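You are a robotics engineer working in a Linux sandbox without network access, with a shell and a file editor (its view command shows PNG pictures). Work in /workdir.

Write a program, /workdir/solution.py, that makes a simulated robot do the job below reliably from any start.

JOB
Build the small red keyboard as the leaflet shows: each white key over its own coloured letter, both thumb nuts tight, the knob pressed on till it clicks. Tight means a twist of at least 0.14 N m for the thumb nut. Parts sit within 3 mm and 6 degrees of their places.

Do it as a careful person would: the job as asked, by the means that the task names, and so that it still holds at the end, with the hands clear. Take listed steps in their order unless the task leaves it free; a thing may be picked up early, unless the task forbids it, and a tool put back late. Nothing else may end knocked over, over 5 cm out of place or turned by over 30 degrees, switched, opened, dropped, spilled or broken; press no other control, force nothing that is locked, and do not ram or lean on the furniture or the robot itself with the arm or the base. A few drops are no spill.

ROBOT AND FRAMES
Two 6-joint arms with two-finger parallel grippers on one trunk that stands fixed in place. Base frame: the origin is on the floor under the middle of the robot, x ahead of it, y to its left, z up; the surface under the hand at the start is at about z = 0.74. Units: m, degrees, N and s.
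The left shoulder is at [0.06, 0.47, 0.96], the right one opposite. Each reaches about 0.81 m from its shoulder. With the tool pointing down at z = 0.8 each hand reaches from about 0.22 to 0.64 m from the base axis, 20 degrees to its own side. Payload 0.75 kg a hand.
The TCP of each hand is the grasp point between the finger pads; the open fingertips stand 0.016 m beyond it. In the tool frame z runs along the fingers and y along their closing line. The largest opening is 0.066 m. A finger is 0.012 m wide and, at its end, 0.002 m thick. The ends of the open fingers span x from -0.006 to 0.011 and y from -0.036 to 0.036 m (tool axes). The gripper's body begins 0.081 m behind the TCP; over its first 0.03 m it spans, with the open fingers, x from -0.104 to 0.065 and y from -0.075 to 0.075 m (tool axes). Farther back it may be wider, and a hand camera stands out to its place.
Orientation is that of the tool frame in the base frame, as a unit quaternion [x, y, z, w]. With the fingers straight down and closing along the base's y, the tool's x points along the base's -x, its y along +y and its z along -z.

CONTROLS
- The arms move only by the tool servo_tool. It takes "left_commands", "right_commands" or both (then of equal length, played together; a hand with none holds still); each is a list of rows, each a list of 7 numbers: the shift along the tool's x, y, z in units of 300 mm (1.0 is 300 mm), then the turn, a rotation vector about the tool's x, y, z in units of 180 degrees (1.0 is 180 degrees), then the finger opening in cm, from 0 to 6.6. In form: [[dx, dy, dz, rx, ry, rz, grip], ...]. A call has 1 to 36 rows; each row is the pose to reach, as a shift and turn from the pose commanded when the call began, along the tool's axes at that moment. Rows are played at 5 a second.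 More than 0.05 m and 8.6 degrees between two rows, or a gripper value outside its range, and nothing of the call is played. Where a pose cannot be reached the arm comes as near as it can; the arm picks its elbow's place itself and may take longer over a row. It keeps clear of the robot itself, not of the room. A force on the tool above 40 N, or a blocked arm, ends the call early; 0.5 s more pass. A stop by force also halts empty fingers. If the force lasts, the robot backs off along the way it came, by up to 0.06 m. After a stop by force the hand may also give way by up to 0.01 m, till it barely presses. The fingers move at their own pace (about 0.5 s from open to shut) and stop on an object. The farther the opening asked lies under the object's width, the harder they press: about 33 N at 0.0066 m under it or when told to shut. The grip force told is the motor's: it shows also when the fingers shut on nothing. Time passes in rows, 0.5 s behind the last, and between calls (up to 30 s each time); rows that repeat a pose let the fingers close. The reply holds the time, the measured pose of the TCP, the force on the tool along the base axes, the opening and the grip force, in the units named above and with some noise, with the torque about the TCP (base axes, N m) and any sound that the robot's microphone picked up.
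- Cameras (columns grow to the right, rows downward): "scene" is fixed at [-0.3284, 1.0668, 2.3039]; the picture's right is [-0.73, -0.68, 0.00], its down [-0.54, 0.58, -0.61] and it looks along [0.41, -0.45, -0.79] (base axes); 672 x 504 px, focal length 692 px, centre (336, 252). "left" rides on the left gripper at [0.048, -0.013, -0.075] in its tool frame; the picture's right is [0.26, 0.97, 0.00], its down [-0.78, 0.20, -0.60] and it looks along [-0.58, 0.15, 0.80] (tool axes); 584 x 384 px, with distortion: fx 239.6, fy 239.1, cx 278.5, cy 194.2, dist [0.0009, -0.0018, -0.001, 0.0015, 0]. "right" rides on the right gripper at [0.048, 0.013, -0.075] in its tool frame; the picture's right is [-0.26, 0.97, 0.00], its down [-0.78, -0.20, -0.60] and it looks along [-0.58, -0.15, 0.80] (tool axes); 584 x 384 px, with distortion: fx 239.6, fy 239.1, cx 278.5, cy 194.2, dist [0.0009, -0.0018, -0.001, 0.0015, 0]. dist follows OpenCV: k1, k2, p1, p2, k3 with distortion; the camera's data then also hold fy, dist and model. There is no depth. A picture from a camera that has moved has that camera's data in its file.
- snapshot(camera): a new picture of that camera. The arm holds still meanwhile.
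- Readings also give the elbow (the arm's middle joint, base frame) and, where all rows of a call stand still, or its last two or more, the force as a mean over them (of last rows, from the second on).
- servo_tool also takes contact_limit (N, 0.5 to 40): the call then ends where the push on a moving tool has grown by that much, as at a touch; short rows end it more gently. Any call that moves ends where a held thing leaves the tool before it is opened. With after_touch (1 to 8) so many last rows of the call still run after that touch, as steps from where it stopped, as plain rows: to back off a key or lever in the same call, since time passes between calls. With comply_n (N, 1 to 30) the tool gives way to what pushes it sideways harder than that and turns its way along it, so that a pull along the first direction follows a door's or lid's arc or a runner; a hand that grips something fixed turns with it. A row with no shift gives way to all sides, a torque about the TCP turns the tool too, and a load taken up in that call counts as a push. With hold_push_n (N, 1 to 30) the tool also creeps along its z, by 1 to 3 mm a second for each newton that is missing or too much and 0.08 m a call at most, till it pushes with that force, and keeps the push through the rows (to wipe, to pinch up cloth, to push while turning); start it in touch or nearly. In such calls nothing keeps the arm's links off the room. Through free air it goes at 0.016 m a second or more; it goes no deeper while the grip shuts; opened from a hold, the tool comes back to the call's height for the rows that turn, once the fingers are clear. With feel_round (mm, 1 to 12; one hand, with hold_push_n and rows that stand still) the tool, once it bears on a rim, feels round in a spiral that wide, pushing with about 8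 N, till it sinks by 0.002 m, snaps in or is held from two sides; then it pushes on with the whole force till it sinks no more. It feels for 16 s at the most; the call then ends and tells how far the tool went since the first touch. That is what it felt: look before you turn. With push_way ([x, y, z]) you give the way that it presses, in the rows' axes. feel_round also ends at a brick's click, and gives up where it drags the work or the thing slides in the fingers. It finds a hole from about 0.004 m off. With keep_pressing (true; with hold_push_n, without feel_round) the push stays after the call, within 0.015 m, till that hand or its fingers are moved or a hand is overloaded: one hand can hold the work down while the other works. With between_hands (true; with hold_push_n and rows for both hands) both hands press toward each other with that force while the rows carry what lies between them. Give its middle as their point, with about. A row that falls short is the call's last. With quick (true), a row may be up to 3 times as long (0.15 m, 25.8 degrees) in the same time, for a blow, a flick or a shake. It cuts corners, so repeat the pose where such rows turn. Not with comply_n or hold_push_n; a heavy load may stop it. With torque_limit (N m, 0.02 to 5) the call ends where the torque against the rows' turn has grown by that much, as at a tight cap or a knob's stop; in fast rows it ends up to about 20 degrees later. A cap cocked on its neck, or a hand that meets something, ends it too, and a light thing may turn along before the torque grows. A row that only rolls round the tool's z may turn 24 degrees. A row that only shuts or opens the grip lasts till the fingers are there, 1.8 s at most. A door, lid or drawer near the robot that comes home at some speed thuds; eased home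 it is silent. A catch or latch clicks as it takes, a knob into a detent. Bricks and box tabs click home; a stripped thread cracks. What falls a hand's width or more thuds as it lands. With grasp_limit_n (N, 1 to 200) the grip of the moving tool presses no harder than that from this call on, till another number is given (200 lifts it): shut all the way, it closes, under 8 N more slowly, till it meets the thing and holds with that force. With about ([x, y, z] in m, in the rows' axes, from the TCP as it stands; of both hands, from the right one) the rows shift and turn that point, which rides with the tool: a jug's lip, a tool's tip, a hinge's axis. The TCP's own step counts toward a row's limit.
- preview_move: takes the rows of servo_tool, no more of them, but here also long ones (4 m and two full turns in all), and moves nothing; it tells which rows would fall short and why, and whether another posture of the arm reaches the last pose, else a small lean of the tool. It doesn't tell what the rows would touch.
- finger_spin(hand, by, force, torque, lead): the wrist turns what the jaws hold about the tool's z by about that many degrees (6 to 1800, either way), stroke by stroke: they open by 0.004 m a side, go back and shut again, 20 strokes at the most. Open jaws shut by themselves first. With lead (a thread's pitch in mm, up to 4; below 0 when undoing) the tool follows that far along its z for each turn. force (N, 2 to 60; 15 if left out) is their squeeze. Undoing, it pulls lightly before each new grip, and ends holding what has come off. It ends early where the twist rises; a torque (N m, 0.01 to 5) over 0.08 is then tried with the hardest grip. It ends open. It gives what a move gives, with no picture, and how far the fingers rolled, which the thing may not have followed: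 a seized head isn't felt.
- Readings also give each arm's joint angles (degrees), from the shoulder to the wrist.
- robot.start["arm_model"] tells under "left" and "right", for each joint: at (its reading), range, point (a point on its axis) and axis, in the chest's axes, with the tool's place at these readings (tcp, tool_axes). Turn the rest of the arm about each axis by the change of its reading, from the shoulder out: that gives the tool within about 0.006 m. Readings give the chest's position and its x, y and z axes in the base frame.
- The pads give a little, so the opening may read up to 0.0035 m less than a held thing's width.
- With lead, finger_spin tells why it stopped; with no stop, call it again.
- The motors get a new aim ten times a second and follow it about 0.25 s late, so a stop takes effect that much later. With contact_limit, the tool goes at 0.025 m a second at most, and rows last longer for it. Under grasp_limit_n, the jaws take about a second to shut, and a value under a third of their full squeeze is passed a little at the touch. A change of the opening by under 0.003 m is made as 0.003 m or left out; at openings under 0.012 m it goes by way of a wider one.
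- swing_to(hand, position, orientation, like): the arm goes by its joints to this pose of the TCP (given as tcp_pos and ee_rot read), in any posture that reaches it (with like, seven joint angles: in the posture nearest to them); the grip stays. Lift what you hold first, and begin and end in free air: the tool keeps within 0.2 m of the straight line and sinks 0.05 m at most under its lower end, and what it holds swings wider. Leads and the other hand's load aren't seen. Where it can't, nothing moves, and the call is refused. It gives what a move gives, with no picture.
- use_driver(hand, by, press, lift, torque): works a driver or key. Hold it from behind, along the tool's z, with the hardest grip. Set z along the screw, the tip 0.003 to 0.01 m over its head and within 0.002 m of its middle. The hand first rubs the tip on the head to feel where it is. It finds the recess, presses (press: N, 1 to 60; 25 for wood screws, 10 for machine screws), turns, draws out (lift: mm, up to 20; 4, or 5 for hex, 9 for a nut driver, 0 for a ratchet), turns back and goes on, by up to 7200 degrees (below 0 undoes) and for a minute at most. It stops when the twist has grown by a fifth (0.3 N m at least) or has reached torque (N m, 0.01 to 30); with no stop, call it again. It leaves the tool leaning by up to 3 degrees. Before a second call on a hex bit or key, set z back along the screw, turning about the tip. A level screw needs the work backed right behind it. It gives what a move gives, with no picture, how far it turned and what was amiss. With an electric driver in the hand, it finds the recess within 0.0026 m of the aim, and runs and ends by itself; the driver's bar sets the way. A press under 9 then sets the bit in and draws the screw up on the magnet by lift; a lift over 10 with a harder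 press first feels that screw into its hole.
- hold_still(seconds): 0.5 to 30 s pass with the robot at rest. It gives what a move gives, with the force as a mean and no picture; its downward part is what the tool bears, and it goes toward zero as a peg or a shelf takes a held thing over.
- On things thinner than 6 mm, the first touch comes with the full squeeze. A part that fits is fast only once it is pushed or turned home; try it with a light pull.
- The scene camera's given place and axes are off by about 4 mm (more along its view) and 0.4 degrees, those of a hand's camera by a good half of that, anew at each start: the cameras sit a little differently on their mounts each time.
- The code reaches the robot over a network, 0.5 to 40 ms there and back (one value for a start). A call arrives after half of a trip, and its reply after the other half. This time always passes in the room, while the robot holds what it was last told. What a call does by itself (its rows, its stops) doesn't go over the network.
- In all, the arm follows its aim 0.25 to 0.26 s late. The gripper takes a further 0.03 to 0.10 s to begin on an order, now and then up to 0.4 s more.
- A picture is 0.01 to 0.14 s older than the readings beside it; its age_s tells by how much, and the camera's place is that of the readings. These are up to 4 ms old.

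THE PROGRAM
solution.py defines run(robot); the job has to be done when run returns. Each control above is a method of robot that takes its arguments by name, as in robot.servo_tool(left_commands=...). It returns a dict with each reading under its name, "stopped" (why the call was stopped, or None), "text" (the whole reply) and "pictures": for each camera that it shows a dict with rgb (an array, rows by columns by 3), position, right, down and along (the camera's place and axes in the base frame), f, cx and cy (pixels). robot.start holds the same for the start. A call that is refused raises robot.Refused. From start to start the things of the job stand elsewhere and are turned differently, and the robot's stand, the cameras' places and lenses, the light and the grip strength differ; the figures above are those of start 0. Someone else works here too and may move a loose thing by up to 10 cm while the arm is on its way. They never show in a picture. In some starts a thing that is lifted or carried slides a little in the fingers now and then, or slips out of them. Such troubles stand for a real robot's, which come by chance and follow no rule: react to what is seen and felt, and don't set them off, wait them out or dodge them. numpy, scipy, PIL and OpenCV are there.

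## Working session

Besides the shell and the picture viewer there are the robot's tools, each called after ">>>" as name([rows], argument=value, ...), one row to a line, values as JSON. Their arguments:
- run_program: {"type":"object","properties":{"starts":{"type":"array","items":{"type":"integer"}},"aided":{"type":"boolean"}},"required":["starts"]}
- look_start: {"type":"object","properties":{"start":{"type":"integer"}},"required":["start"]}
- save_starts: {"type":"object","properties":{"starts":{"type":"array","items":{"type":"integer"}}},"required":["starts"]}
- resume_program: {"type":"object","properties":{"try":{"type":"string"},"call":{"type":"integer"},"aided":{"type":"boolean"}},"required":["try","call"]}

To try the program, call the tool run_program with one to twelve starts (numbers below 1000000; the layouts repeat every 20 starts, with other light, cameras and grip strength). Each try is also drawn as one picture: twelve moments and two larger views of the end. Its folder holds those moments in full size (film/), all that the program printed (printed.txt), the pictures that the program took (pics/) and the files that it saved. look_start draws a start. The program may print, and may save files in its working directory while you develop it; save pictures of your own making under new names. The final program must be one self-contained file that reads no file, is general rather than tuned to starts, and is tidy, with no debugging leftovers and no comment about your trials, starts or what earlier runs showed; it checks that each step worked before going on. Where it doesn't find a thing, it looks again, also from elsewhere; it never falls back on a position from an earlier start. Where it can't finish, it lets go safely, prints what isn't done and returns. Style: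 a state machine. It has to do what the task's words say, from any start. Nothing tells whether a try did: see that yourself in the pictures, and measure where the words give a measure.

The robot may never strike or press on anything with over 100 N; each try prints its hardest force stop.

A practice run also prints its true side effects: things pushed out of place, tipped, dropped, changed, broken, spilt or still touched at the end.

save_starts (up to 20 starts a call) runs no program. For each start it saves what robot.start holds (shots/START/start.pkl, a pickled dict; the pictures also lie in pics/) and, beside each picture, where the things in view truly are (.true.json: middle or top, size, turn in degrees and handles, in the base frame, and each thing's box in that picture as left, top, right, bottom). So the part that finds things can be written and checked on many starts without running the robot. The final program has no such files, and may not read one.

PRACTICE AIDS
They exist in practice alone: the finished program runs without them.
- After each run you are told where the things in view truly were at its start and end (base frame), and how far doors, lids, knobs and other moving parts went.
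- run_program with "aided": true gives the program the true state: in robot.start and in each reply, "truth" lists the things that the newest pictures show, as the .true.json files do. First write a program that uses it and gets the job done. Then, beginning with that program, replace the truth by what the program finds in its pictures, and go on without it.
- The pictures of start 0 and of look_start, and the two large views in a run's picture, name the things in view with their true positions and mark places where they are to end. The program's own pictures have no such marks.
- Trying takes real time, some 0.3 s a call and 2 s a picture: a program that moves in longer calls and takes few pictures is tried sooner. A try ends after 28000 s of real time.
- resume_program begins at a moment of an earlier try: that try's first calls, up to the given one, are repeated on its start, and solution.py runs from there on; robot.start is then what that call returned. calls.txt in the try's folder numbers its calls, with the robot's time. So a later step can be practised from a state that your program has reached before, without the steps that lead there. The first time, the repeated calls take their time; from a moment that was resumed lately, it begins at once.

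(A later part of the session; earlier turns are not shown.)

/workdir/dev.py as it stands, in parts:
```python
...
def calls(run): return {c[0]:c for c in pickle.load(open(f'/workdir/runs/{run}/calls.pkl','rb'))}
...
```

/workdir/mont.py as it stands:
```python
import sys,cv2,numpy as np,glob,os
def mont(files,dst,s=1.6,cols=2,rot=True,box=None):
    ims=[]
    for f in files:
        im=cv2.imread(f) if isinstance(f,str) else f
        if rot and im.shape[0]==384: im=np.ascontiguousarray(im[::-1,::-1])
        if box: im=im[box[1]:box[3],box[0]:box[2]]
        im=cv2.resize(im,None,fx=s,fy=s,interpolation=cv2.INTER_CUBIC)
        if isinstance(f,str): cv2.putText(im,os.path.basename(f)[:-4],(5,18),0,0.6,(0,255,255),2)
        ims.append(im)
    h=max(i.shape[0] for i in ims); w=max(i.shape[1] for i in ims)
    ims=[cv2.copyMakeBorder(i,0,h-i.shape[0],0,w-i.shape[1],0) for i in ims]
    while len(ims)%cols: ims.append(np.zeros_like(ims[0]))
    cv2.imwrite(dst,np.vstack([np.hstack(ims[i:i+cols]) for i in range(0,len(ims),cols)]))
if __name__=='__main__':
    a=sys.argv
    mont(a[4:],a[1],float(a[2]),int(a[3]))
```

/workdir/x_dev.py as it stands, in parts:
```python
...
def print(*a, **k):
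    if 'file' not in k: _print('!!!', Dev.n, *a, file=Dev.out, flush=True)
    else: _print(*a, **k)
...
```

```bash
cd /workdir; export OMP_NUM_THREADS=1; cat > t_j.py <<'EOF'
from dev import *
R=[]
for f in sorted(glob.glob('runs/03[0-5]_*')):
    run=os.path.basename(f)
    try: C=calls(run)
    except Exception: continue
    free=[];slip=[];g=[];ys=[]
    for n,c in C.items():
        if c[1] in('tighten','run_down') and 'torque_limit' in c[3]:
            r=c[4]; p=C[n-1][4]; g.append(p['left_grip_force'])
            if c[1]=='run_down' and not r['stopped']: free.append(r['left_wrist_torque'][2])
            if c[1]=='tighten' and not r['stopped'] and c[3]['torque_limit']>.4: slip.append(r['left_wrist_torque'][2])
            def yaw(r):
                t=[t for t in r.get('truth',[]) if 'nut' in t['name'] and np.linalg.norm(np.array(t['centre'][:2])-np.array(C[n][4]['left_tcp_pos'][:2]))<.03]
                return t[0]['yaw'] if t else None
            if (c[1]=='tighten' or r['stopped']) and yaw(r) is not None: ys.append(('%s%d'%('|' if c[1]=='run_down' else '*' if r['stopped'] else '',yaw(r))))
    if slip and run>'032': R.append((np.median(g),np.mean(free),np.std(free),np.mean(slip),np.max(slip),len(slip),run[4:],' '.join(ys)))
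for r in sorted(R): print('%.0fN free %.2f sd %.2f slip mean %.2f max %.2f n %d'%r[:6],'net %.2f'%(r[3]-r[1]),r[6],r[7][:90])
EOF
python t_j.py
```

```text
20N free 0.11 sd 0.04 slip mean 0.22 max 0.28 n 10 net 0.11 start20 |39 31 29 28 26 *25 24
23N free 0.12 sd 0.05 slip mean 0.23 max 0.31 n 10 net 0.11 start188 |-24 -30 -41 -42 -43 *-44 -45
23N free 0.12 sd 0.04 slip mean 0.24 max 0.34 n 10 net 0.11 start28 |-22 -26 -26 -27 -28 -29 *-29 -30 |106 101 101 99 99 98 *98 96
24N free 0.08 sd 0.03 slip mean 0.26 max 0.30 n 5 net 0.18 start164 |-169 -171 -179 -180 179 *179 179
24N free 0.12 sd 0.02 slip mean 0.24 max 0.34 n 13 net 0.12 start25 |17 12 11 10 8 *8 7
24N free 0.15 sd 0.03 slip mean 0.26 max 0.36 n 10 net 0.12 start187 |179 168 167 164 163 *163 162
25N free 0.09 sd 0.05 slip mean 0.22 max 0.28 n 10 net 0.13 start179 |-3 -14 -15 -19 -20 -21 *-22 -22
26N free 0.08 sd 0.03 slip mean 0.29 max 0.34 n 5 net 0.21 start161 |-85 -97 -97 -100 -101 *-101 -103
26N free 0.13 sd 0.04 slip mean 0.23 max 0.36 n 10 net 0.10 start191 |132 127 121 120 119 *118 118
26N free 0.14 sd 0.03 slip mean 0.25 max 0.33 n 10 net 0.11 start22 |-104 -108 -108 -112 -112 -113 *-113 -114
26N free 0.09 sd 0.03 slip mean 0.25 max 0.34 n 10 net 0.15 start190 |49 46 37 37 36 *35 35
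27N free 0.14 sd 0.03 slip mean 0.31 max 0.39 n 5 net 0.17 start29 |140 132 124 123 120 *119 118
27N free 0.14 sd 0.04 slip mean 0.22 max 0.35 n 10 net 0.09 start172 |-169 -169 -172 -172 -173 *-174 -174
27N free 0.14 sd 0.04 slip mean 0.25 max 0.39 n 22 net 0.11 start176 |56 48 47 46 46 45 43 |43 43 43 42 42 41 *40 40
27N free 0.10 sd 0.03 slip mean 0.20 max 0.27 n 10 net 0.10 start184 |-59 -62 -64 -65 -66 *-67 -68
27N free 0.15 sd 0.04 slip mean 0.28 max 0.35 n 10 net 0.13 start26 |-55 -68 -69 -73 -74 -75 *-75 -76
28N free 0.10 sd 0.05 slip mean 0.22 max 0.29 n 10 net 0.12 start195 |40 36 24 24 21 *21 20
30N free 0.13 sd 0.03 slip mean 0.26 max 0.35 n 5 net 0.13 start31 |127 115 115 114 112 *110 109
30N free 0.16 sd 0.05 slip mean 0.21 max 0.35 n 10 net 0.05 start36 |76 71 58 57 55 *53 53
30N free 0.13 sd 0.03 slip mean 0.31 max 0.39 n 10 net 0.18 start182 |-71 -79 -81 -85 -86 *-86 -87
32N free 0.14 sd 0.04 slip mean 0.33 max 0.52 n 10 net 0.20 start171 |127 116 115 113 111 *110 109
33N free 0.09 sd 0.03 slip mean 0.23 max 0.33 n 10 net 0.14 start178 |-29 -38 -42 -43 -47 *-48 -49
33N free 0.11 sd 0.04 slip mean 0.23 max 0.36 n 10 net 0.12 start163 |-21 -22 -25 -28 -28 *-29 -29
33N free 0.12 sd 0.04 slip mean 0.23 max 0.40 n 10 net 0.11 start165 |34 30 27 24 23 *23 23
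33N free 0.13 sd 0.03 slip mean 0.29 max 0.46 n 10 net 0.16 start181 |-84 -98 -99 -103 -104 *-104 -105
33N free 0.12 sd 0.03 slip mean 0.28 max 0.47 n 10 net 0.17 start24 |-62 -72 -73 -74 -75 -76 *-77 -78
33N free 0.12 sd 0.03 slip mean 0.26 max 0.37 n 10 net 0.13 start194 |75 71 58 57 55 *55 54
33N free 0.10 sd 0.04 slip mean 0.29 max 0.44 n 10 net 0.19 start175 |11 5 -8 -9 -11 *-12 -13
33N free 0.11 sd 0.03 slip mean 0.26 max 0.35 n 10 net 0.14 start174 |71 65 56 55 53 *53 52
33N free 0.11 sd 0.05 slip mean 0.24 max 0.36 n 14 net 0.13 start180 |-125 -141 -156 -171 174 150 126 |95 86 84 83 79 *78 77
33N free 0.12 sd 0.03 slip mean 0.30 max 0.39 n 10 net 0.18 start169 |112 103 97 96 92 *91 90
33N free 0.13 sd 0.03 slip mean 0.22 max 0.37 n 10 net 0.10 start39 |15 11 -3 -3 -6 *-7 -8
33N free 0.13 sd 0.02 slip mean 0.30 max 0.38 n 10 net 0.17 start168 |-17 -26 -27 -32 -32 *-32 -33 |62 52 50 49 45 *45 43
33N free 0.13 sd 0.04 slip mean 0.36 max 0.53 n 10 net 0.23 start186 |78 70 59 58 55 *54 53
33N free 0.13 sd 0.04 slip mean 0.27 max 0.41 n 10 net 0.14 start189 166 154 154 152 *151 151 |90 86 78 77 76 *76 76
33N free 0.14 sd 0.03 slip mean 0.32 max 0.44 n 10 net 0.18 start193 |164 155 152 151 148 *147 146
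33N free 0.15 sd 0.04 slip mean 0.25 max 0.33 n 10 net 0.10 start192 |-150 -159 -161 -165 -166 *-166 -166
33N free 0.09 sd 0.03 slip mean 0.26 max 0.35 n 10 net 0.17 start38 |-15 -24 -32 -33 -34 *-34 -35
33N free 0.12 sd 0.04 slip mean 0.26 max 0.40 n 10 net 0.13 start183 |-84 -85 -90 -90 -91 *-91 -91
33N free 0.14 sd 0.04 slip mean 0.24 max 0.40 n 10 net 0.10 start197 |-45 -45 -51 -52 -53 *-53 -53
```

```bash
cd /workdir; sed -n '918,935p' runs/039_start216/calls.txt | tr '\n' ';'; cat > m_twist.py <<'EOF'
import numpy as np
def run(robot):
    out = open('twist.txt', 'w')
    def yaw(r):
        t = [t for t in r.get('truth', []) if 'nut' in t['name']]
        return (t[0]['yaw'], t[0]['centre']) if t else None
    def say(tag, r):
        print(tag, yaw(r), 'j6 %.1f' % r['left_joint angles'][6], 'tz %.2f' % r['left_wrist_torque'][2], 'F', r['left_ft_force'], 'grip', r['left_grip_force'], r['left_finger_gap'], 'STOP' if r['stopped'] else '', file=out, flush=True)
    def grip(g): return robot.servo_tool(left_commands=[[0.0] * 6 + [g]] * 3)
    def roll(deg, step, g, **k):
        rows = [[0.0] * 5 + [float(a / 180), g] for a in np.linspace(0, deg, int(abs(deg) / step) + 2)[1:]]
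        return robot.servo_tool(left_commands=(rows + rows[-1:])[:36], **k)
    robot.snapshot(camera='scene')
    r = robot.hold_still(seconds=0.5); say('as left', r); print(r['left_tcp_pos'], file=out); j0 = r['left_joint angles'][6]; y0 = yaw(r)[0]
    def home(r, extra=0): return roll(r['left_joint angles'][6] - j0 + extra, 6, 4.0)
    for lim in (0.06, 0.10, 0.14):
        grip(0); r = roll(15, 0.5, 0, torque_limit=lim); say('try %.2f' % lim, r); r = grip(4.0); r = home(r)
    for lim in (0.04, 0.07, 0.10, 0.12, 0.14, 0.17, 0.3, 0.3, 0.3, 0.3):
        grip(0); r = roll(-15, 0.5, 0, torque_limit=lim); say('undo %.2f' % lim, r); r = grip(4.0); r = home(r)
        if (yaw(r)[0] - y0 + 180) % 360 - 180 > 32: break
    for lim in (0.02, 0.04, 0.06, 0.08, 0.10, 0.12, 0.14, 0.16, 0.18):
        for k in range(3):
            grip(0); r = roll(15, 0.5, 0, torque_limit=lim); say('redo %.2f' % lim, r); stopped = r['stopped']; r = grip(4.0); r = home(r)
            if stopped: break
EOF
cp m_twist.py solution.py
```

```text
918 1788.4 s servo_tool;919 1789.7 s servo_tool;920 1791.4 s servo_tool;921 1792.7 s servo_tool;922 1794.2 s servo_tool;923 1795.8 s servo_tool;924 1796.7 s servo_tool;925 1797.8 s servo_tool;926 1798.7 s servo_tool;927 1800.1 s servo_tool;928 1803.8 s servo_tool;929 1805.1 s servo_tool;930 1806.8 s servo_tool;931 1808.0 s servo_tool;932 1812.3 s servo_tool;933 1813.3 s hold_still;934 1813.3 s snapshot;935 1818.4 s servo_tool;
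```

```bash
cd /workdir && cat m_twist.py && ls runs | tail -20 && cmp solution.py m_twist.py && echo same
```

```text
import numpy as np
def run(robot):
    out = open('twist.txt', 'w')
    def yaw(r):
        t = [t for t in r.get('truth', []) if 'nut' in t['name']]
        return (t[0]['yaw'], t[0]['centre']) if t else None
    def say(tag, r):
        print(tag, yaw(r), 'j6 %.1f' % r['left_joint angles'][6], 'tz %.2f' % r['left_wrist_torque'][2], 'F', r['left_ft_force'], 'grip', r['left_grip_force'], r['left_finger_gap'], 'STOP' if r['stopped'] else '', file=out, flush=True)
    def grip(g): return robot.servo_tool(left_commands=[[0.0] * 6 + [g]] * 3)
    def roll(deg, step, g, **k):
        rows = [[0.0] * 5 + [float(a / 180), g] for a in np.linspace(0, deg, int(abs(deg) / step) + 2)[1:]]
        return robot.servo_tool(left_commands=(rows + rows[-1:])[:36], **k)
    robot.snapshot(camera='scene')
    r = robot.hold_still(seconds=0.5); say('as left', r); print(r['left_tcp_pos'], file=out); j0 = r['left_joint angles'][6]; y0 = yaw(r)[0]
    def home(r, extra=0): return roll(r['left_joint angles'][6] - j0 + extra, 6, 4.0)
    for lim in (0.06, 0.10, 0.14):
        grip(0); r = roll(15, 0.5, 0, torque_limit=lim); say('try %.2f' % lim, r); r = grip(4.0); r = home(r)
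    for lim in (0.04, 0.07, 0.10, 0.12, 0.14, 0.17, 0.3, 0.3, 0.3, 0.3):
        grip(0); r = roll(-15, 0.5, 0, torque_limit=lim); say('undo %.2f' % lim, r); r = grip(4.0); r = home(r)
        if (yaw(r)[0] - y0 + 180) % 360 - 180 > 32: break
    for lim in (0.02, 0.04, 0.06, 0.08, 0.10, 0.12, 0.14, 0.16, 0.18):
        for k in range(3):
            grip(0); r = roll(15, 0.5, 0, torque_limit=lim); say('redo %.2f' % lim, r); stopped = r['stopped']; r = grip(4.0); r = home(r)
            if stopped: break
035_start38
035_start39
036_start23
036_start25
036_start31
036_start38
037_start38
038_start38
039_start200
039_start203
039_start205
039_start206
039_start208
039_start209
039_start211
039_start212
039_start215
039_start216
039_start218
039_start219
same
```

```bash
cd /workdir && cat runs/039_start216/printed.txt | tail -60; sed -n 900,945p runs/039_start216/calls.txt | cut -c1-220
```

```text
tighten: the nut is not tight yet
tighten: the nut is not tight yet
tighten: the nut is not tight yet
tighten: the nut is not tight yet
The keyboard is built.
900 1754.1 s servo_tool
901 1755.4 s servo_tool
902 1756.8 s servo_tool
903 1758.1 s servo_tool
904 1763.0 s servo_tool
905 1764.3 s servo_tool
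906 1765.6 s servo_tool
907 1767.0 s servo_tool
908 1771.9 s servo_tool
909 1773.4 s servo_tool
910 1774.7 s servo_tool
911 1776.0 s servo_tool
912 1777.0 s servo_tool
913 1778.3 s servo_tool
914 1783.2 s servo_tool
915 1784.5 s servo_tool
916 1785.8 s servo_tool
917 1787.4 s servo_tool
918 1788.4 s servo_tool
919 1789.7 s servo_tool
920 1791.4 s servo_tool
921 1792.7 s servo_tool
922 1794.2 s servo_tool
923 1795.8 s servo_tool
924 1796.7 s servo_tool
925 1797.8 s servo_tool
926 1798.7 s servo_tool
927 1800.1 s servo_tool
928 1803.8 s servo_tool
929 1805.1 s servo_tool
930 1806.8 s servo_tool
931 1808.0 s servo_tool
932 1812.3 s servo_tool
933 1813.3 s hold_still
934 1813.3 s snapshot
935 1818.4 s servo_tool
936 1819.3 s servo_tool
937 1820.3 s hold_still
938 1820.4 s snapshot
939 1823.2 s servo_tool
940 1824.8 s servo_tool
941 1825.8 s hold_still
942 1825.8 s snapshot
943 1828.2 s servo_tool
944 1830.5 s servo_tool
945 1832.8 s servo_tool
```

>>> resume_program(try="039_start216", call=930, aided=true)

```text
start 216: the program ran to its end; ended at 2430 s after 162 calls; force stops 0; side effects: none; picture: runs/040_start216/film.png
truly, at the start (base frame, m): small keyboard case middle [0.43, 0.284, 0.77], turned -87.0 degrees; piano key middle [0.476, 0.623, 0.756], turned -92.0 degrees; piano key middle [0.469, 0.013, 0.756], turned -89.0 degrees; piano key middle [0.469, 0.459, 0.756], turned -92.0 degrees; piano key middle [0.455, -0.16, 0.756], turned 64.0 degrees; piano key middle [0.469, 0.736, 0.755], turned 69.0 degrees; piano key middle [0.467, 0.112, 0.756], turned -89.0 degrees; piano key middle [0.472, 0.541, 0.756], turned -92.0 degrees; wide piano key middle [0.47, -0.036, 0.756], turned -89.0 degrees; piano key middle [0.477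, 0.664, 0.762], turned -92.0 degrees; piano key middle [0.474, 0.582, 0.762], turned -92.0 degrees; piano key middle [0.471, 0.5, 0.762], turned -92.0 degrees; piano key middle [0.527, 0.06, 0.762], turned -101.0 degrees; piano key middle [0.472, -0.085, 0.762], turned -89.0 degrees; key rail middle [0.352, 0.643, 0.753], turned -90.0 degrees; thumb nut middle [0.369, 0.12, 0.752], turned -71.0 degrees
truly, at the end (base frame, m): small keyboard case middle [0.429, 0.285, 0.77], turned -86.0 degrees; piano key middle [0.403, 0.366, 0.766], turned -86.0 degrees; piano key middle [0.405, 0.342, 0.766], turned -86.0 degrees; piano key middle [0.406, 0.319, 0.766], turned -86.0 degrees; piano key middle [0.408, 0.296, 0.766], turned -86.0 degrees; piano key middle [0.41, 0.272, 0.766], turned -86.0 degrees; piano key middle [0.412, 0.249, 0.766], turned -86.0 degrees; piano key middle [0.413, 0.226, 0.766], turned -86.0 degrees; wide piano key middle [0.415, 0.202, 0.766], turned -86.0 degrees; piano key middle [0.429, 0.359, 0.772], turned -86.0 degrees; piano key middle [0.431, 0.33, 0.772], turned -86.0 degrees; piano key middle [0.434, 0.288, 0.772], turned -85.0 degrees; piano key middle [0.436, 0.263, 0.772], turned -86.0 degrees; piano key middle [0.438, 0.236, 0.772], turned -86.0 degrees; key rail middle [0.465, 0.287, 0.783], turned 94.0 degrees; thumb nut middle [0.457, 0.396, 0.797], turned 39.0 degrees
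```

```bash
cd /workdir && cp solution_039.py solution.py && cat runs/040_start216/twist.txt
```

```text
as left (39.0, [0.457, 0.396, 0.797]) j6 108.5 tz -0.05 F [0.4, 0.7, -5.5] grip 0.2 0.0395 
[0.4555, 0.3989, 0.8359]
try 0.06 (39.0, [0.457, 0.396, 0.797]) j6 94.2 tz 0.15 F [1.3, 0.2, -2.1] grip 17.7 0.0 
try 0.10 (39.0, [0.457, 0.396, 0.797]) j6 93.2 tz 0.14 F [3.5, -0.6, -1.5] grip 18.0 0.0 
try 0.14 (39.0, [0.457, 0.396, 0.797]) j6 93.4 tz 0.10 F [-0.4, -0.7, -1.4] grip 18.3 0.0 
undo 0.04 (39.0, [0.457, 0.396, 0.797]) j6 122.9 tz -0.15 F [2.4, -1.1, -1.7] grip 18.1 0.0 
undo 0.07 (39.0, [0.457, 0.396, 0.797]) j6 123.3 tz -0.18 F [-0.6, 0.3, 0.6] grip 18.4 0.0 
undo 0.10 (39.0, [0.457, 0.396, 0.797]) j6 123.4 tz -0.15 F [0.3, -0.2, 0.2] grip 18.3 0.0 
undo 0.12 (39.0, [0.457, 0.396, 0.797]) j6 123.6 tz -0.12 F [1.4, 0.0, -0.1] grip 18.7 0.0 
undo 0.14 (39.0, [0.457, 0.396, 0.797]) j6 122.9 tz -0.14 F [1.2, 0.2, -0.8] grip 17.7 0.0 
undo 0.17 (39.0, [0.457, 0.396, 0.797]) j6 123.0 tz -0.14 F [2.1, -0.6, 0.5] grip 18.1 0.0 
undo 0.30 (39.0, [0.457, 0.396, 0.797]) j6 123.8 tz -0.15 F [0.1, 1.0, -0.2] grip 17.9 0.0 
undo 0.30 (39.0, [0.457, 0.396, 0.797]) j6 123.4 tz -0.13 F [-1.1, 0.7, 0.0] grip 18.1 0.0 
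undo 0.30 (39.0, [0.457, 0.396, 0.797]) j6 123.4 tz -0.06 F [-1.4, 0.9, 0.1] grip 17.6 0.0 
undo 0.30 (39.0, [0.457, 0.396, 0.797]) j6 123.2 tz -0.08 F [0.4, 0.7, 0.0] grip 17.7 0.0 
redo 0.02 (39.0, [0.457, 0.396, 0.797]) j6 94.2 tz 0.10 F [0.9, 0.1, -0.5] grip 18.2 0.0 
redo 0.02 (39.0, [0.457, 0.396, 0.797]) j6 93.7 tz 0.17 F [-1.1, -0.2, 0.8] grip 17.9 0.0 
redo 0.02 (39.0, [0.457, 0.396, 0.797]) j6 94.0 tz 0.15 F [-1.1, -0.2, -1.0] grip 18.6 0.0 
redo 0.04 (39.0, [0.457, 0.396, 0.797]) j6 93.5 tz 0.15 F [1.0, -0.5, 0.4] grip 18.4 0.0 
redo 0.04 (39.0, [0.457, 0.396, 0.797]) j6 93.8 tz 0.18 F [-1.2, -0.5, -0.6] grip 18.2 0.0 
redo 0.04 (39.0, [0.457, 0.396, 0.797]) j6 94.2 tz 0.16 F [-4.0, -0.1, -0.1] grip 18.5 0.0 
redo 0.06 (39.0, [0.457, 0.396, 0.797]) j6 94.0 tz 0.15 F [0.5, 0.4, -0.2] grip 17.9 0.0 
redo 0.06 (39.0, [0.457, 0.396, 0.797]) j6 94.3 tz 0.17 F [0.6, -1.2, -0.9] grip 18.1 0.0 
redo 0.06 (39.0, [0.457, 0.396, 0.797]) j6 93.4 tz 0.12 F [-3.4, 0.2, 0.2] grip 18.0 0.0 
redo 0.08 (39.0, [0.457, 0.396, 0.797]) j6 93.5 tz 0.05 F [-2.0, -0.2, -0.2] grip 18.4 0.0 
redo 0.08 (39.0, [0.457, 0.396, 0.797]) j6 94.1 tz 0.12 F [0.7, -0.2, -1.2] grip 18.4 0.0 
redo 0.08 (39.0, [0.457, 0.396, 0.797]) j6 93.6 tz 0.10 F [2.5, -1.8, 0.7] grip 18.0 0.0 
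redo 0.10 (39.0, [0.457, 0.396, 0.797]) j6 93.6 tz 0.07 F [-3.5, 0.4, -0.1] grip 17.9 0.0 
redo 0.10 (39.0, [0.457, 0.396, 0.797]) j6 93.6 tz 0.08 F [2.5, -0.6, 0.5] grip 18.4 0.0 
redo 0.10 (39.0, [0.457, 0.396, 0.797]) j6 94.0 tz 0.10 F [-3.4, 0.0, 0.4] grip 18.1 0.0 
redo 0.12 (39.0, [0.457, 0.396, 0.797]) j6 94.1 tz 0.14 F [3.2, -1.1, 0.0] grip 18.2 0.0 
redo 0.12 (39.0, [0.457, 0.396, 0.797]) j6 94.0 tz 0.14 F [3.4, -0.6, -0.2] grip 18.1 0.0 
redo 0.12 (39.0, [0.457, 0.396, 0.797]) j6 93.4 tz 0.16 F [-4.3, 0.2, -0.2] grip 17.9 0.0 
redo 0.14 (39.0, [0.457, 0.396, 0.797]) j6 93.3 tz 0.07 F [1.3, -1.5, 0.2] grip 18.4 0.0 
redo 0.14 (39.0, [0.457, 0.396, 0.797]) j6 93.7 tz 0.09 F [-1.9, 0.0, 0.3] grip 17.7 0.0 
redo 0.14 (39.0, [0.457, 0.396, 0.797]) j6 93.6 tz 0.10 F [0.2, -1.7, 0.6] grip 18.9 0.0 
redo 0.16 (39.0, [0.457, 0.396, 0.797]) j6 94.0 tz 0.16 F [4.1, -1.3, 0.3] grip 17.7 0.0 
redo 0.16 (39.0, [0.457, 0.396, 0.797]) j6 94.0 tz 0.12 F [1.6, -0.4, 0.9] grip 17.7 0.0 
redo 0.16 (39.0, [0.457, 0.396, 0.797]) j6 93.5 tz 0.12 F [3.9, -1.0, 0.5] grip 17.6 0.0 
redo 0.18 (39.0, [0.457, 0.396, 0.797]) j6 92.7 tz 0.07 F [-2.1, -0.8, 0.8] grip 17.9 0.0 
redo 0.18 (39.0, [0.457, 0.396, 0.797]) j6 94.2 tz 0.18 F [1.3, -0.8, -0.5] grip 17.9 0.0 
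redo 0.18 (39.0, [0.457, 0.396, 0.797]) j6 93.8 tz 0.08 F [2.2, -1.1, 0.3] grip 17.6 0.0 
```

```bash
cd /workdir && grep -n -i "tight\|twist" solution_039.py
```

```text
75:def from_twist(twist):
76:    return pose(rotation(twist[3:]), twist[:3])
79:def to_twist(T):
97:    twist = to_twist(inverse(A) @ B)
98:    return np.linalg.norm(twist[:3]), np.degrees(np.linalg.norm(twist[3:]))
102:    return A @ from_twist(share * to_twist(inverse(A) @ B))
476:        """Pixels across each edge for a twist of the body in its own frame."""
510:        squares, strayed = (J[:, :, None] * J[:, None]).reshape(-1, 36), to_twist(inverse(guess) @ T)
512:        twists = draws @ np.linalg.inv(np.linalg.cholesky(leeway))
514:            miss, sure = attraction(places - (twists @ J.T)[..., None], strengths, spread)
517:            pull = (trust * miss) @ J - (twists + strayed) @ prior
518:            twists = twists + np.linalg.solve(information + prior, pull[..., None])[..., 0]
519:        best = np.argmax(sure @ weight - 0.5 * ((twists + strayed) @ prior * (twists + strayed)).sum(1))
520:        T = T @ from_twist(twists[best])
893:TWIST_WEIGHT = np.r_[np.ones(3), np.full(3, 200.0 ** 2)]
966:            step = np.linalg.solve(J.T @ (J * TWIST_WEIGHT[:, None]) + 1e-2 * np.eye(6), J.T @ (TWIST_WEIGHT * miss))
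1054:                twist = to_twist(origin @ self.chain.at(self.aim))
1055:                rows.append([*map(float, twist[:3] / 300), *map(float, twist[3:] / np.pi), self.opening / 10])
1167:            arm.offsets, arm.mount = own[:6], arm.told_mount @ from_twist(own[6:])
1172:            twists = [to_twist(inverse(origins[thing]) @ one.picture.camera @ one.seen) for one in group]
1174:                                   sum(one.information @ twist for one, twist in zip(group, twists)))
1175:            thing.pose = origins[thing] @ from_twist(mean)
1177:            for one, twist in zip(group, twists):
1178:                rows.append(one.root @ (twist - mean))
1182:    known = np.ravel([np.r_[arm.offsets, to_twist(inverse(arm.told_mount) @ arm.mount)] for arm in arms])
1707:TIGHT, TIGHT_MARGIN, TOO_TIGHT, TIGHTENINGS = 0.14, 0.03, 0.45, 5
2072:        """Grip the nut with the last joint at start, turn it and let go; tells whether the twist rose by so much."""
2108:        """Spin the nut down its stud till the twist rises."""
2111:        return self.tighten
2113:    def tighten(self):
2114:        """Turn the nut in short strokes till the pads slip, and try its twist.
2120:            self.stroke(start, 2.5, 15, 1.5, TOO_TIGHT)
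2121:        twist, self.rounds = TIGHT + TIGHT_MARGIN / 2 ** self.rounds, self.rounds + 1
2122:        if not any(self.stroke(start, 2.5, 24, 1.5, twist) for start in (50, 85)):
2123:            if self.rounds < TIGHTENINGS:
2124:                raise Trouble('the nut is not tight yet')
2126:        self.stroke(120, 2.5, 12, 1.5, TOO_TIGHT)
```

```bash
cd /workdir && sed -n 2035,2150p solution_039.py; sed -n 1020,1110p solution_039.py
```

```text
        if self.off_seat()[0] > 4 or (not self.clicked and self.off_seat()[1] > 4):
            raise Trouble('the knob has not gone onto its shaft')
        self.let_go(arm, 6)
        return self.withdraw

    def press_home(self):
        """Press with the fingertips on a knob that sits on its shaft but has not clicked."""
        arm, self.rounds = self.bench.left, self.rounds + 1
        top = arm.rolled(self.part.pose @ shift(z=self.part.body.high[2]) @ DOWN @ shift(-2.5, 0, -TIP[2]), 55)
        arm.opening = 5
        self.bench.travel(arm, shift(z=25) @ top)
        arm.settle(shift(z=5) @ top, [TIP], 1.5)
        self.clicked = any(arm.push(force) for force in (12, 18, 24))
        arm.push(1)
        return self.withdraw

    # The thumb nuts

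    def round_nut(self, roll, deeper=0.0):
        """The tool's pose round the nut on its stud, with the nut so far from the tool's axis toward the pads' middle."""
        nut = self.bench.case.pose @ self.step.seat
        return self.bench.left.rolled(nut @ shift(z=6) @ DOWN @ shift(*-TIP), roll) @ shift(x=-deeper)

    def get_round_nut(self, roll, deeper):
        """Wind the open fingers to a reading of the last joint and centre them on the nut, clear of the rail."""
        arm, goal = self.bench.left, self.round_nut(roll, deeper)
        for _ in range(3):
            if arm.tool[2, 3] < goal[2, 3] - 3:
                arm.nudge(shift(z=goal[2, 3] - arm.tool[2, 3]) @ arm.tool)
        arm.roll_to(roll)
        for within in (1.7, 2.6, 2.9, 3.2, 3.5, 3.8):
            if np.linalg.norm(apply(arm.tool, TIP) - apply(goal, TIP)) < within:
                return
            arm.nudge(goal)
        raise Trouble('the fingers do not come to rest round the nut')

    def stroke(self, start, deeper, degrees, pace, torque):
        """Grip the nut with the last joint at start, turn it and let go; tells whether the twist rose by so much."""
        arm = self.bench.left
        self.get_round_nut(start, deeper)
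        arm.grip(0)
        stopped = arm.gap > 17 and not arm.roll(degrees, pace, torque_limit=torque)
        if arm.gap < 17:
            raise Trouble('the nut is not between the fingers')
        arm.grip(ROUND_NUT)
        return stopped

    def thread(self):
        """Set the nut on its stud and give it the first turn, in which it finds the thread."""
        arm = self.bench.left
        arm.move(self.goal(THREAD - 1), pace=1, learn=0)
        arm.roll(STROKE, 8.2, torque_limit=0.1)
        if not self.seen_on_pins(THREAD - 0.5, 2.4):
            arm.roll_to(WOUND_BACK)
            raise Trouble('the nut has not found its thread')
        arm.load, self.part.seat, self.resume = None, self.step.seat, self.find_nut
        arm.grip(ROUND_NUT)
        return self.run_down

    def find_nut(self):
        """Look whether the nut is on its stud, and bring the open fingers round it again."""
        arm = self.bench.left
        self.bench.find_case_again()
        if not self.seen_in_seat(THREAD + 3):
            return self.forget_part()
        self.part.seat, self.resume = self.step.seat, self.find_nut
        goal, arm.opening = self.round_nut(WOUND_BACK), ROUND_NUT
        self.bench.travel(arm, shift(z=30) @ goal)
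        arm.settle(shift(z=17) @ goal, [TIP], 0.8)
        arm.move(goal, pace=3, learn=0)
        return self.run_down

    def run_down(self):
        """Spin the nut down its stud till the twist rises."""
        if not any(self.stroke(WOUND_BACK, 0, STROKE, 8.2, 0.07) for _ in range(11)):
            raise Trouble('the nut does not come to a stop')
        return self.tighten

    def tighten(self):
        """Turn the nut in short strokes till the pads slip, and try its twist.

        The hand springs back after a stop, so a plain stroke comes last.
        """
        self.bench.follow_case(self.bench.left.look())
        for start in (-110, -70, -30, 10):
            self.stroke(start, 2.5, 15, 1.5, TOO_TIGHT)
        twist, self.rounds = TIGHT + TIGHT_MARGIN / 2 ** self.rounds, self.rounds + 1
        if not any(self.stroke(start, 2.5, 24, 1.5, twist) for start in (50, 85)):
            if self.rounds < TIGHTENINGS:
                raise Trouble('the nut is not tight yet')
            self.unsure += [self.step] * (self.step not in self.unsure)
        self.stroke(120, 2.5, 12, 1.5, TOO_TIGHT)
        return self.withdraw

    # Ending

    def recover(self):
        """After a trouble: get clear, and go on with what is still in the hand or look what has become of it."""
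        bench, giving_up = self.bench, self.troubles >= TROUBLES_PER_STEP
        for arm in sorted(bench.arms, key=lambda arm: arm.load is not None):
            lost = arm.load and arm.gap < EMPTY_GAP
            if lost or (not arm.load and arm.opening == 0):
                self.let_go(arm, 5)
            bench.get_clear(arm)
            if lost and np.linalg.norm(self.from_seat()[:2]) < 30:
                return self.find_nut if self.step.kind == 'nut' else self.check
            if lost:
                return self.forget_part()
            if arm.load:
                self.misses += 1
                if self.misses >= len(SLOT_AIMS) or giving_up:
                    self.plan.rest, self.plan.onward = self.origin, None
                return self.carry_on()
        return self.finish if giving_up else self.resume

    def give_up(self):
        if joints is None:
            raise Trouble('a pose is out of reach')
        return self.chain.at(np.r_[joints[:5], np.radians(degrees) + self.offsets[5]])

    def line(self, first, last, pace):
        """Joint readings along a straight line between two postures, pace mm apart."""
        ends = [self.chain.at(joints)[:3, 3] for joints in (first, last)]
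        change = last - first
        swing = np.abs(change[[0, 3, 5]]).sum() + abs(change[[1, 2, 4]].sum())
        count = int(max(np.linalg.norm(ends[1] - ends[0]), np.degrees(swing) * 5) / pace) + 1
        path = []
        for share in np.arange(1, count) / count:
            joints = first + share * change
            straight = self.chain.solve(pose(self.chain.at(joints), ends[0] + share * (ends[1] - ends[0])), joints)
            path.append(joints if straight is None else straight)
        return path + [last]

    def aims_for(self, path):
        """Aims that lead a path by each joint's friction, at most a row apart; and which joints move."""
        aims, before, lean = [self.aim], self.joints, np.zeros(6)
        for joints in path:
            moving = np.abs(joints - before) > np.radians(0.1)
            lean, before = np.where(moving, np.sign(joints - before), lean), np.where(moving, joints, before)
            distance, angle = apart(self.chain.at(aims[-1]), self.chain.at(joints + lean * FRICTION))
            aims += list(np.linspace(aims[-1], joints + lean * FRICTION, int(max(distance / 44, angle / 7.8)) + 2)[1:])
        return aims[1:], lean != 0

    def follow(self, path, learn=1.0, **options):
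        """Play a path of joint readings; learn is the share of the final miss that later moves allow for."""
        aims, moved = self.aims_for(path)
        while aims:
            origin, rows = inverse(self.chain.at(self.aim)), []
            while aims and len(rows) < 19:
                self.aim = aims.pop(0)
                twist = to_twist(origin @ self.chain.at(self.aim))
                rows.append([*map(float, twist[:3] / 300), *map(float, twist[3:] / np.pi), self.opening / 10])
            if not self.play(rows + rows[-1:], **options):
                raise Stopped(f'the {self.side} arm was stopped: {self.reply["stopped"] or "out of reach"}')
        self.aim = self.aim + learn * moved * (self.joints - path[-1])

    def play(self, rows, **options):
        """One servo call; tells whether it ran to its end."""
        self.read(self.robot.servo_tool(**{f'{self.side}_commands': rows}, **options))
        short = self.reply['stopped'] or any('out of reach' in key for key in self.reply)
        self.aim = self.joints if short else self.aim
        if self.load and self.gap < EMPTY_GAP:
            raise Trouble('the part has slipped from the fingers')
        return not short

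    def joints_for(self, T):
        joints = self.posture(T, spare=2.0)
        if joints is None:
            raise Trouble('a pose is out of reach')
        return joints

    def move(self, *poses, pace=32.0, learn=1.0, **options):
        path = [self.joints]
        for T in poses:
            path += self.line(path[-1], self.joints_for(T), pace)
        self.follow(path[1:], learn, **options)

    def off(self, T, guides):
        """How far sideways the worst of some points of the tool's frame is from where T has it."""
        return np.linalg.norm((apply(self.tool, guides) - apply(T, guides))[:, :2], axis=1).max()

    def settle(self, T, guides, tolerance):
        """Ease down to a pose, always the same way, until the joints' scatter leaves the guides within tolerance."""
        joints = self.joints_for(T)
        for attempt in range(14):
            self.follow([joints + share * RUN_UP for share in EASING], learn=0.4 + 0.4 / (1 + attempt))
            if self.off(T, guides) < tolerance * (1 + attempt / 10) and abs(self.tool[2, 3] - T[2, 3]) < 1.5:
                return
        raise Trouble('the hand does not come to rest where it should')

    def relax(self):
        """Aim at where the joints are, so that they do not creep on when the arm is shaken."""
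        self.follow([self.joints], learn=0)

    def nudge(self, T):
        self.move(T, pace=1.5, learn=0.4)
        self.relax()

    def roll(self, degrees, step, **options):
        """Turn the last joint alone, clockwise seen from above; tells whether it went all the way."""
        turns = np.linspace(0, degrees, int(abs(degrees) / step) + 2)[1:]
        rows = [[0.0] * 5 + [float(angle / 180), self.opening / 10] for angle in turns]
        self.aim = self.aim - np.radians(degrees) * np.eye(6)[5]
        return self.play(rows + rows[-1:], **options)

    def roll_to(self, degrees):
        if abs(np.degrees(self.joints[5]) - degrees) > 5:
```

```bash
cd /workdir && ls runs/040_start216 runs/040_start216/pics | head -30; ls runs/039_start216; ls runs/039_start216/pics | tail -30; ls -la --time-style=full-iso runs/040_start216
```

```text
runs/040_start216:
calls.txt
film
film.png
pics
printed.txt
solution.py
twist.txt

runs/040_start216/pics:
997_scene.json
997_scene.png
calls.txt
film
film.png
pics
printed.txt
solution.py
733_left.json
733_left.png
737_left.json
737_left.png
747_left.json
747_left.png
755_left.json
755_left.png
796_left.json
796_left.png
837_left.json
837_left.png
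840_left.json
840_left.png
853_left.json
853_left.png
894_left.json
894_left.png
897_left.json
897_left.png
909_left.json
909_left.png
948_left.json
948_left.png
951_left.json
951_left.png
961_left.json
961_left.png
999_left.json
999_left.png
total 1420
drwxr-xr-x   4 agent agent    4096 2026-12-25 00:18:36.176148914 +0000 .
drwxr-xr-x 160 agent agent    4096 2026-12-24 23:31:00.504277159 +0000 ..
-rw-r--r--   1 agent agent   25331 1970-01-01 00:00:00.000000000 +0000 calls.txt
drwxr-xr-x   2 agent agent    4096 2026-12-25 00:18:36.164148914 +0000 film
-rw-r--r--   1 agent agent 1399213 1970-01-01 00:00:00.000000000 +0000 film.png
drwxr-xr-x   2 agent agent    4096 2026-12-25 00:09:14.168443856 +0000 pics
-rw-r--r--   1 agent agent       0 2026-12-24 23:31:00.828958651 +0000 printed.txt
-rw-r--r--   1 agent agent    1679 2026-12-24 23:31:00.510820655 +0000 solution.py
-rw-r--r--   1 agent agent    3753 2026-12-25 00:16:42.856766523 +0000 twist.txt
```

```bash
cd /workdir && grep -n "def withdraw" -A22 solution_039.py; grep -n "def get_clear" -A22 solution_039.py; sed -n 975,1020p solution_039.py; sed -n 1108,1150p solution_039.py; grep -n "^TIP\|ROUND_NUT\|^FRICTION\|^RUN_UP" solution_039.py; tail -12 solution_039.py
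```

```text
1978:    def withdraw(self):
1979-        arm = self.bench.left
1980-        arm.move(self.bench.raised(arm, arm.tool, 25), pace=6)
1981-        return self.check
1982-
1983-    def insert(self):
1984-        arm = self.bench.left
1985-        height = max(1.0, self.step.tips - apply(inverse(arm.held), TIP)[2])
1986-        arm.move(self.goal(self.step.over - ENTRY), pace=1.6, learn=0)
1987-        if self.off_seat(self.step.over - ENTRY)[1] > 2.5:
1988-            raise Trouble('the part has not found its way in')
1989-        arm.move(self.goal(height), pace=1.6, learn=0)
1990-        if not self.seen_on_pins(height, 3.5):
1991-            raise Trouble('the part has not gone onto its pins')
1992-        self.let_go(arm, 3)
1993-        self.part.pose = self.bench.case.pose @ self.step.seat
1994-        return self.withdraw
1995-
1996-    def seen_in_seat(self, within):
1997-        """Look at a slant whether the part sits on its pins, at most so far over its seat."""
1998-        bench, arm, part = self.bench, self.bench.left, self.part
1999-        arm.opening = FULLY_OPEN
2000-        for yaw in (-60, 50, -90) if part.kind in NOTES + ('black',) else (0, 50, -50):
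1264:    def get_clear(self, arm):
1265-        """Go up from the table, or back from what the other hand holds."""
1266-        if self.other(arm).load and apart(arm.tool, self.other(arm).tool)[0] < 130:
1267-            arm.move(arm.tool @ shift(z=-BACK_OFF), pace=6)
1268-        self.rise(arm)
1269-
1270-    def park(self, arm):
1271-        side = np.sign(arm.chain.shoulder[1])
1272-        if side * arm.tool[1, 3] < 380:
1273-            self.cross(arm, shift(340, 430 * side, 950) @ DOWN)
1274-
1275-    def cross(self, arm, T):
1276-        """Go up, over everything, and down to a pose."""
1277-        self.rise(arm)
1278-        halfway = pose(between(arm.tool, T, 0.5), T[:3, 3]) if arm.tool[:3, 2] @ T[:3, 2] < 0.9 else T
1279-        height = max(self.lacking_height(arm, T), self.lacking_height(arm, halfway))
1280-        arm.move(self.raised(arm, T, height), pace=24 if arm.load else 32)
1281-        if height > 2:
1282-            arm.move(T, pace=12)
1283-
1284-    def travel(self, arm, T):
1285-        """Go to a pose, with the other arm out of the way."""
1286-        if abs(T[1, 3] - self.other(arm).tool[1, 3]) < 450:
        self.robot, self.side = robot, side
        self.chain = Chain(robot.start, side)
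        self.offsets, self.opening = np.zeros(6), FULLY_OPEN
        self.load, self.held = None, np.eye(4)
        self.read(robot.start)
        self.aim = self.joints.copy()
        self.told_mount = inverse(self.chain.at(self.joints)) @ camera_of(robot.start['pictures'][side])
        self.mount = self.told_mount

    def read(self, reply):
        """Take in a reply; the joint angles are sharpened by the more finely given pose."""
        self.reply = reply
        joints = np.radians(np.array(self.reading('joint angles'))[JOINTS])
        here, J = self.chain.forward(joints)
        told = pose(Rotation.from_quat(self.reading('ee_rot')).as_matrix(), 1000 * np.array(self.reading('tcp_pos')))
        miss = np.r_[told[:3, 3] - here[:3, 3], rotation_vector(told @ here.T)]
        weight = stiffness(0.12, 0.05)
        self.joints = joints + np.linalg.solve(J.T @ weight @ J + np.eye(6) / np.radians(0.04) ** 2, J.T @ weight @ miss)
        self.gap = 1000 * self.reading('finger_gap')
        if self.load:
            self.load.pose = self.tool @ self.held

    def reading(self, name):
        return self.reply[f'{self.side}_{name}']

    @property
    def tool(self):
        return self.chain.at(self.joints + self.offsets)

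    def posture(self, T, spare=7.0):
        """Joint readings that put the tool at T, well away from limits and singular postures; or None."""
        joints = self.chain.solve(T) if self.chain.spare_reach(T) > spare else None
        if joints is None:
            return None
        joints = joints - self.offsets
        room = np.minimum(joints - self.chain.limits[:, 0], self.chain.limits[:, 1] - joints).min()
        return joints if room > np.radians(2) and joints[4] > np.radians(15) else None

    def reaches(self, T):
        """Whether the tool gets to a pose from above."""
        return all(self.posture(shift(z=height) @ T, 5) is not None for height in (0, HOVER))

    def rolled(self, T, degrees):
        """The pose T, turned about the tool's z so that the last joint reads so much."""
        joints = self.chain.solve(T)
        if joints is None:

    def roll_to(self, degrees):
        if abs(np.degrees(self.joints[5]) - degrees) > 5:
            self.roll(np.degrees(self.joints[5]) - degrees, 23)

    def push(self, force, **options):
        """Press along the tool's z; tells whether something snapped in."""
        self.play([[0.0] * 6 + [self.opening / 10]] * 15, hold_push_n=force, **options)
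        self.aim = self.joints
        return any(sound in str(self.reply.get('heard')) for sound in ('snap', 'click'))

    def grip(self, opening, **options):
        self.opening = float(np.clip(opening, 0, FULLY_OPEN))
        self.play([[0.0] * 6 + [self.opening / 10]] * 3, **options)

    def look(self):
        self.read(self.robot.hold_still(seconds=0.5))
        picture = Picture(self.robot.snapshot(camera=self.side)['pictures'][self.side], np.eye(4))
        picture.arm, picture.joints, picture.fingers = self, self.joints, finger_body(self.gap)
        return self.placed(picture)

    def placed(self, picture):
        """Give a picture the place that the present calibration puts it at."""
        picture.tool = self.chain.at(picture.joints + self.offsets)
        picture.camera, picture.hidden = picture.tool @ self.mount, [(picture.fingers, picture.tool)]
        return picture

    def viewpoint(self, target, yaw, tilt, distance):
        """The tool's pose that shows a point in the part of the picture that the fingers leave free."""
        R = turn(Z, yaw) @ turn(Y, tilt) @ DOWN
        return shift(*target) @ R @ shift(*-apply(self.mount, distance * unit(np.array([0, -0.3, 1]))))


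# ---------------------------------------------------------------------------
# Calibration: all pictures of a thing have to agree on where it is.
# ---------------------------------------------------------------------------

class Sighting:
    """A thing's pose as one picture shows it."""

    def __init__(self, picture, thing, found):
        self.picture, self.thing, self.seen = picture, thing, inverse(picture.camera) @ found.pose
        floor = stiffness(0.15, 0.12) if thing.kind == 'case' else stiffness([0.4, 0.4, 1], 0.5)
889:FRICTION = np.radians([0.25, 0.52, 0.38, 0.08, 0.1, 0.28])
890:RUN_UP = np.radians([0.7, -1.3, -0.9, -1.7, 2.2, 2.0])
1194:TIP = np.array([0, 0, 16.0])
1706:WOUND_BACK, STROKE, THREAD, ROUND_NUT = 125.0, 285.0, 5.0, 40.0
2079:        arm.grip(ROUND_NUT)
2091:        arm.grip(ROUND_NUT)
2101:        goal, arm.opening = self.round_nut(WOUND_BACK), ROUND_NUT
                    arm.move(shift(z=under.highest(arm.load.middle, 40) - arm.load.bottom + 2) @ arm.tool, pace=4, learn=0)
            with suppress(*self.mishaps):
                self.let_go(arm, 5)
                bench.rise(arm)

    def finish(self):
        for arm in self.bench.arms:
            self.bench.park(arm)


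def run(robot):
    Builder(robot).run()
```

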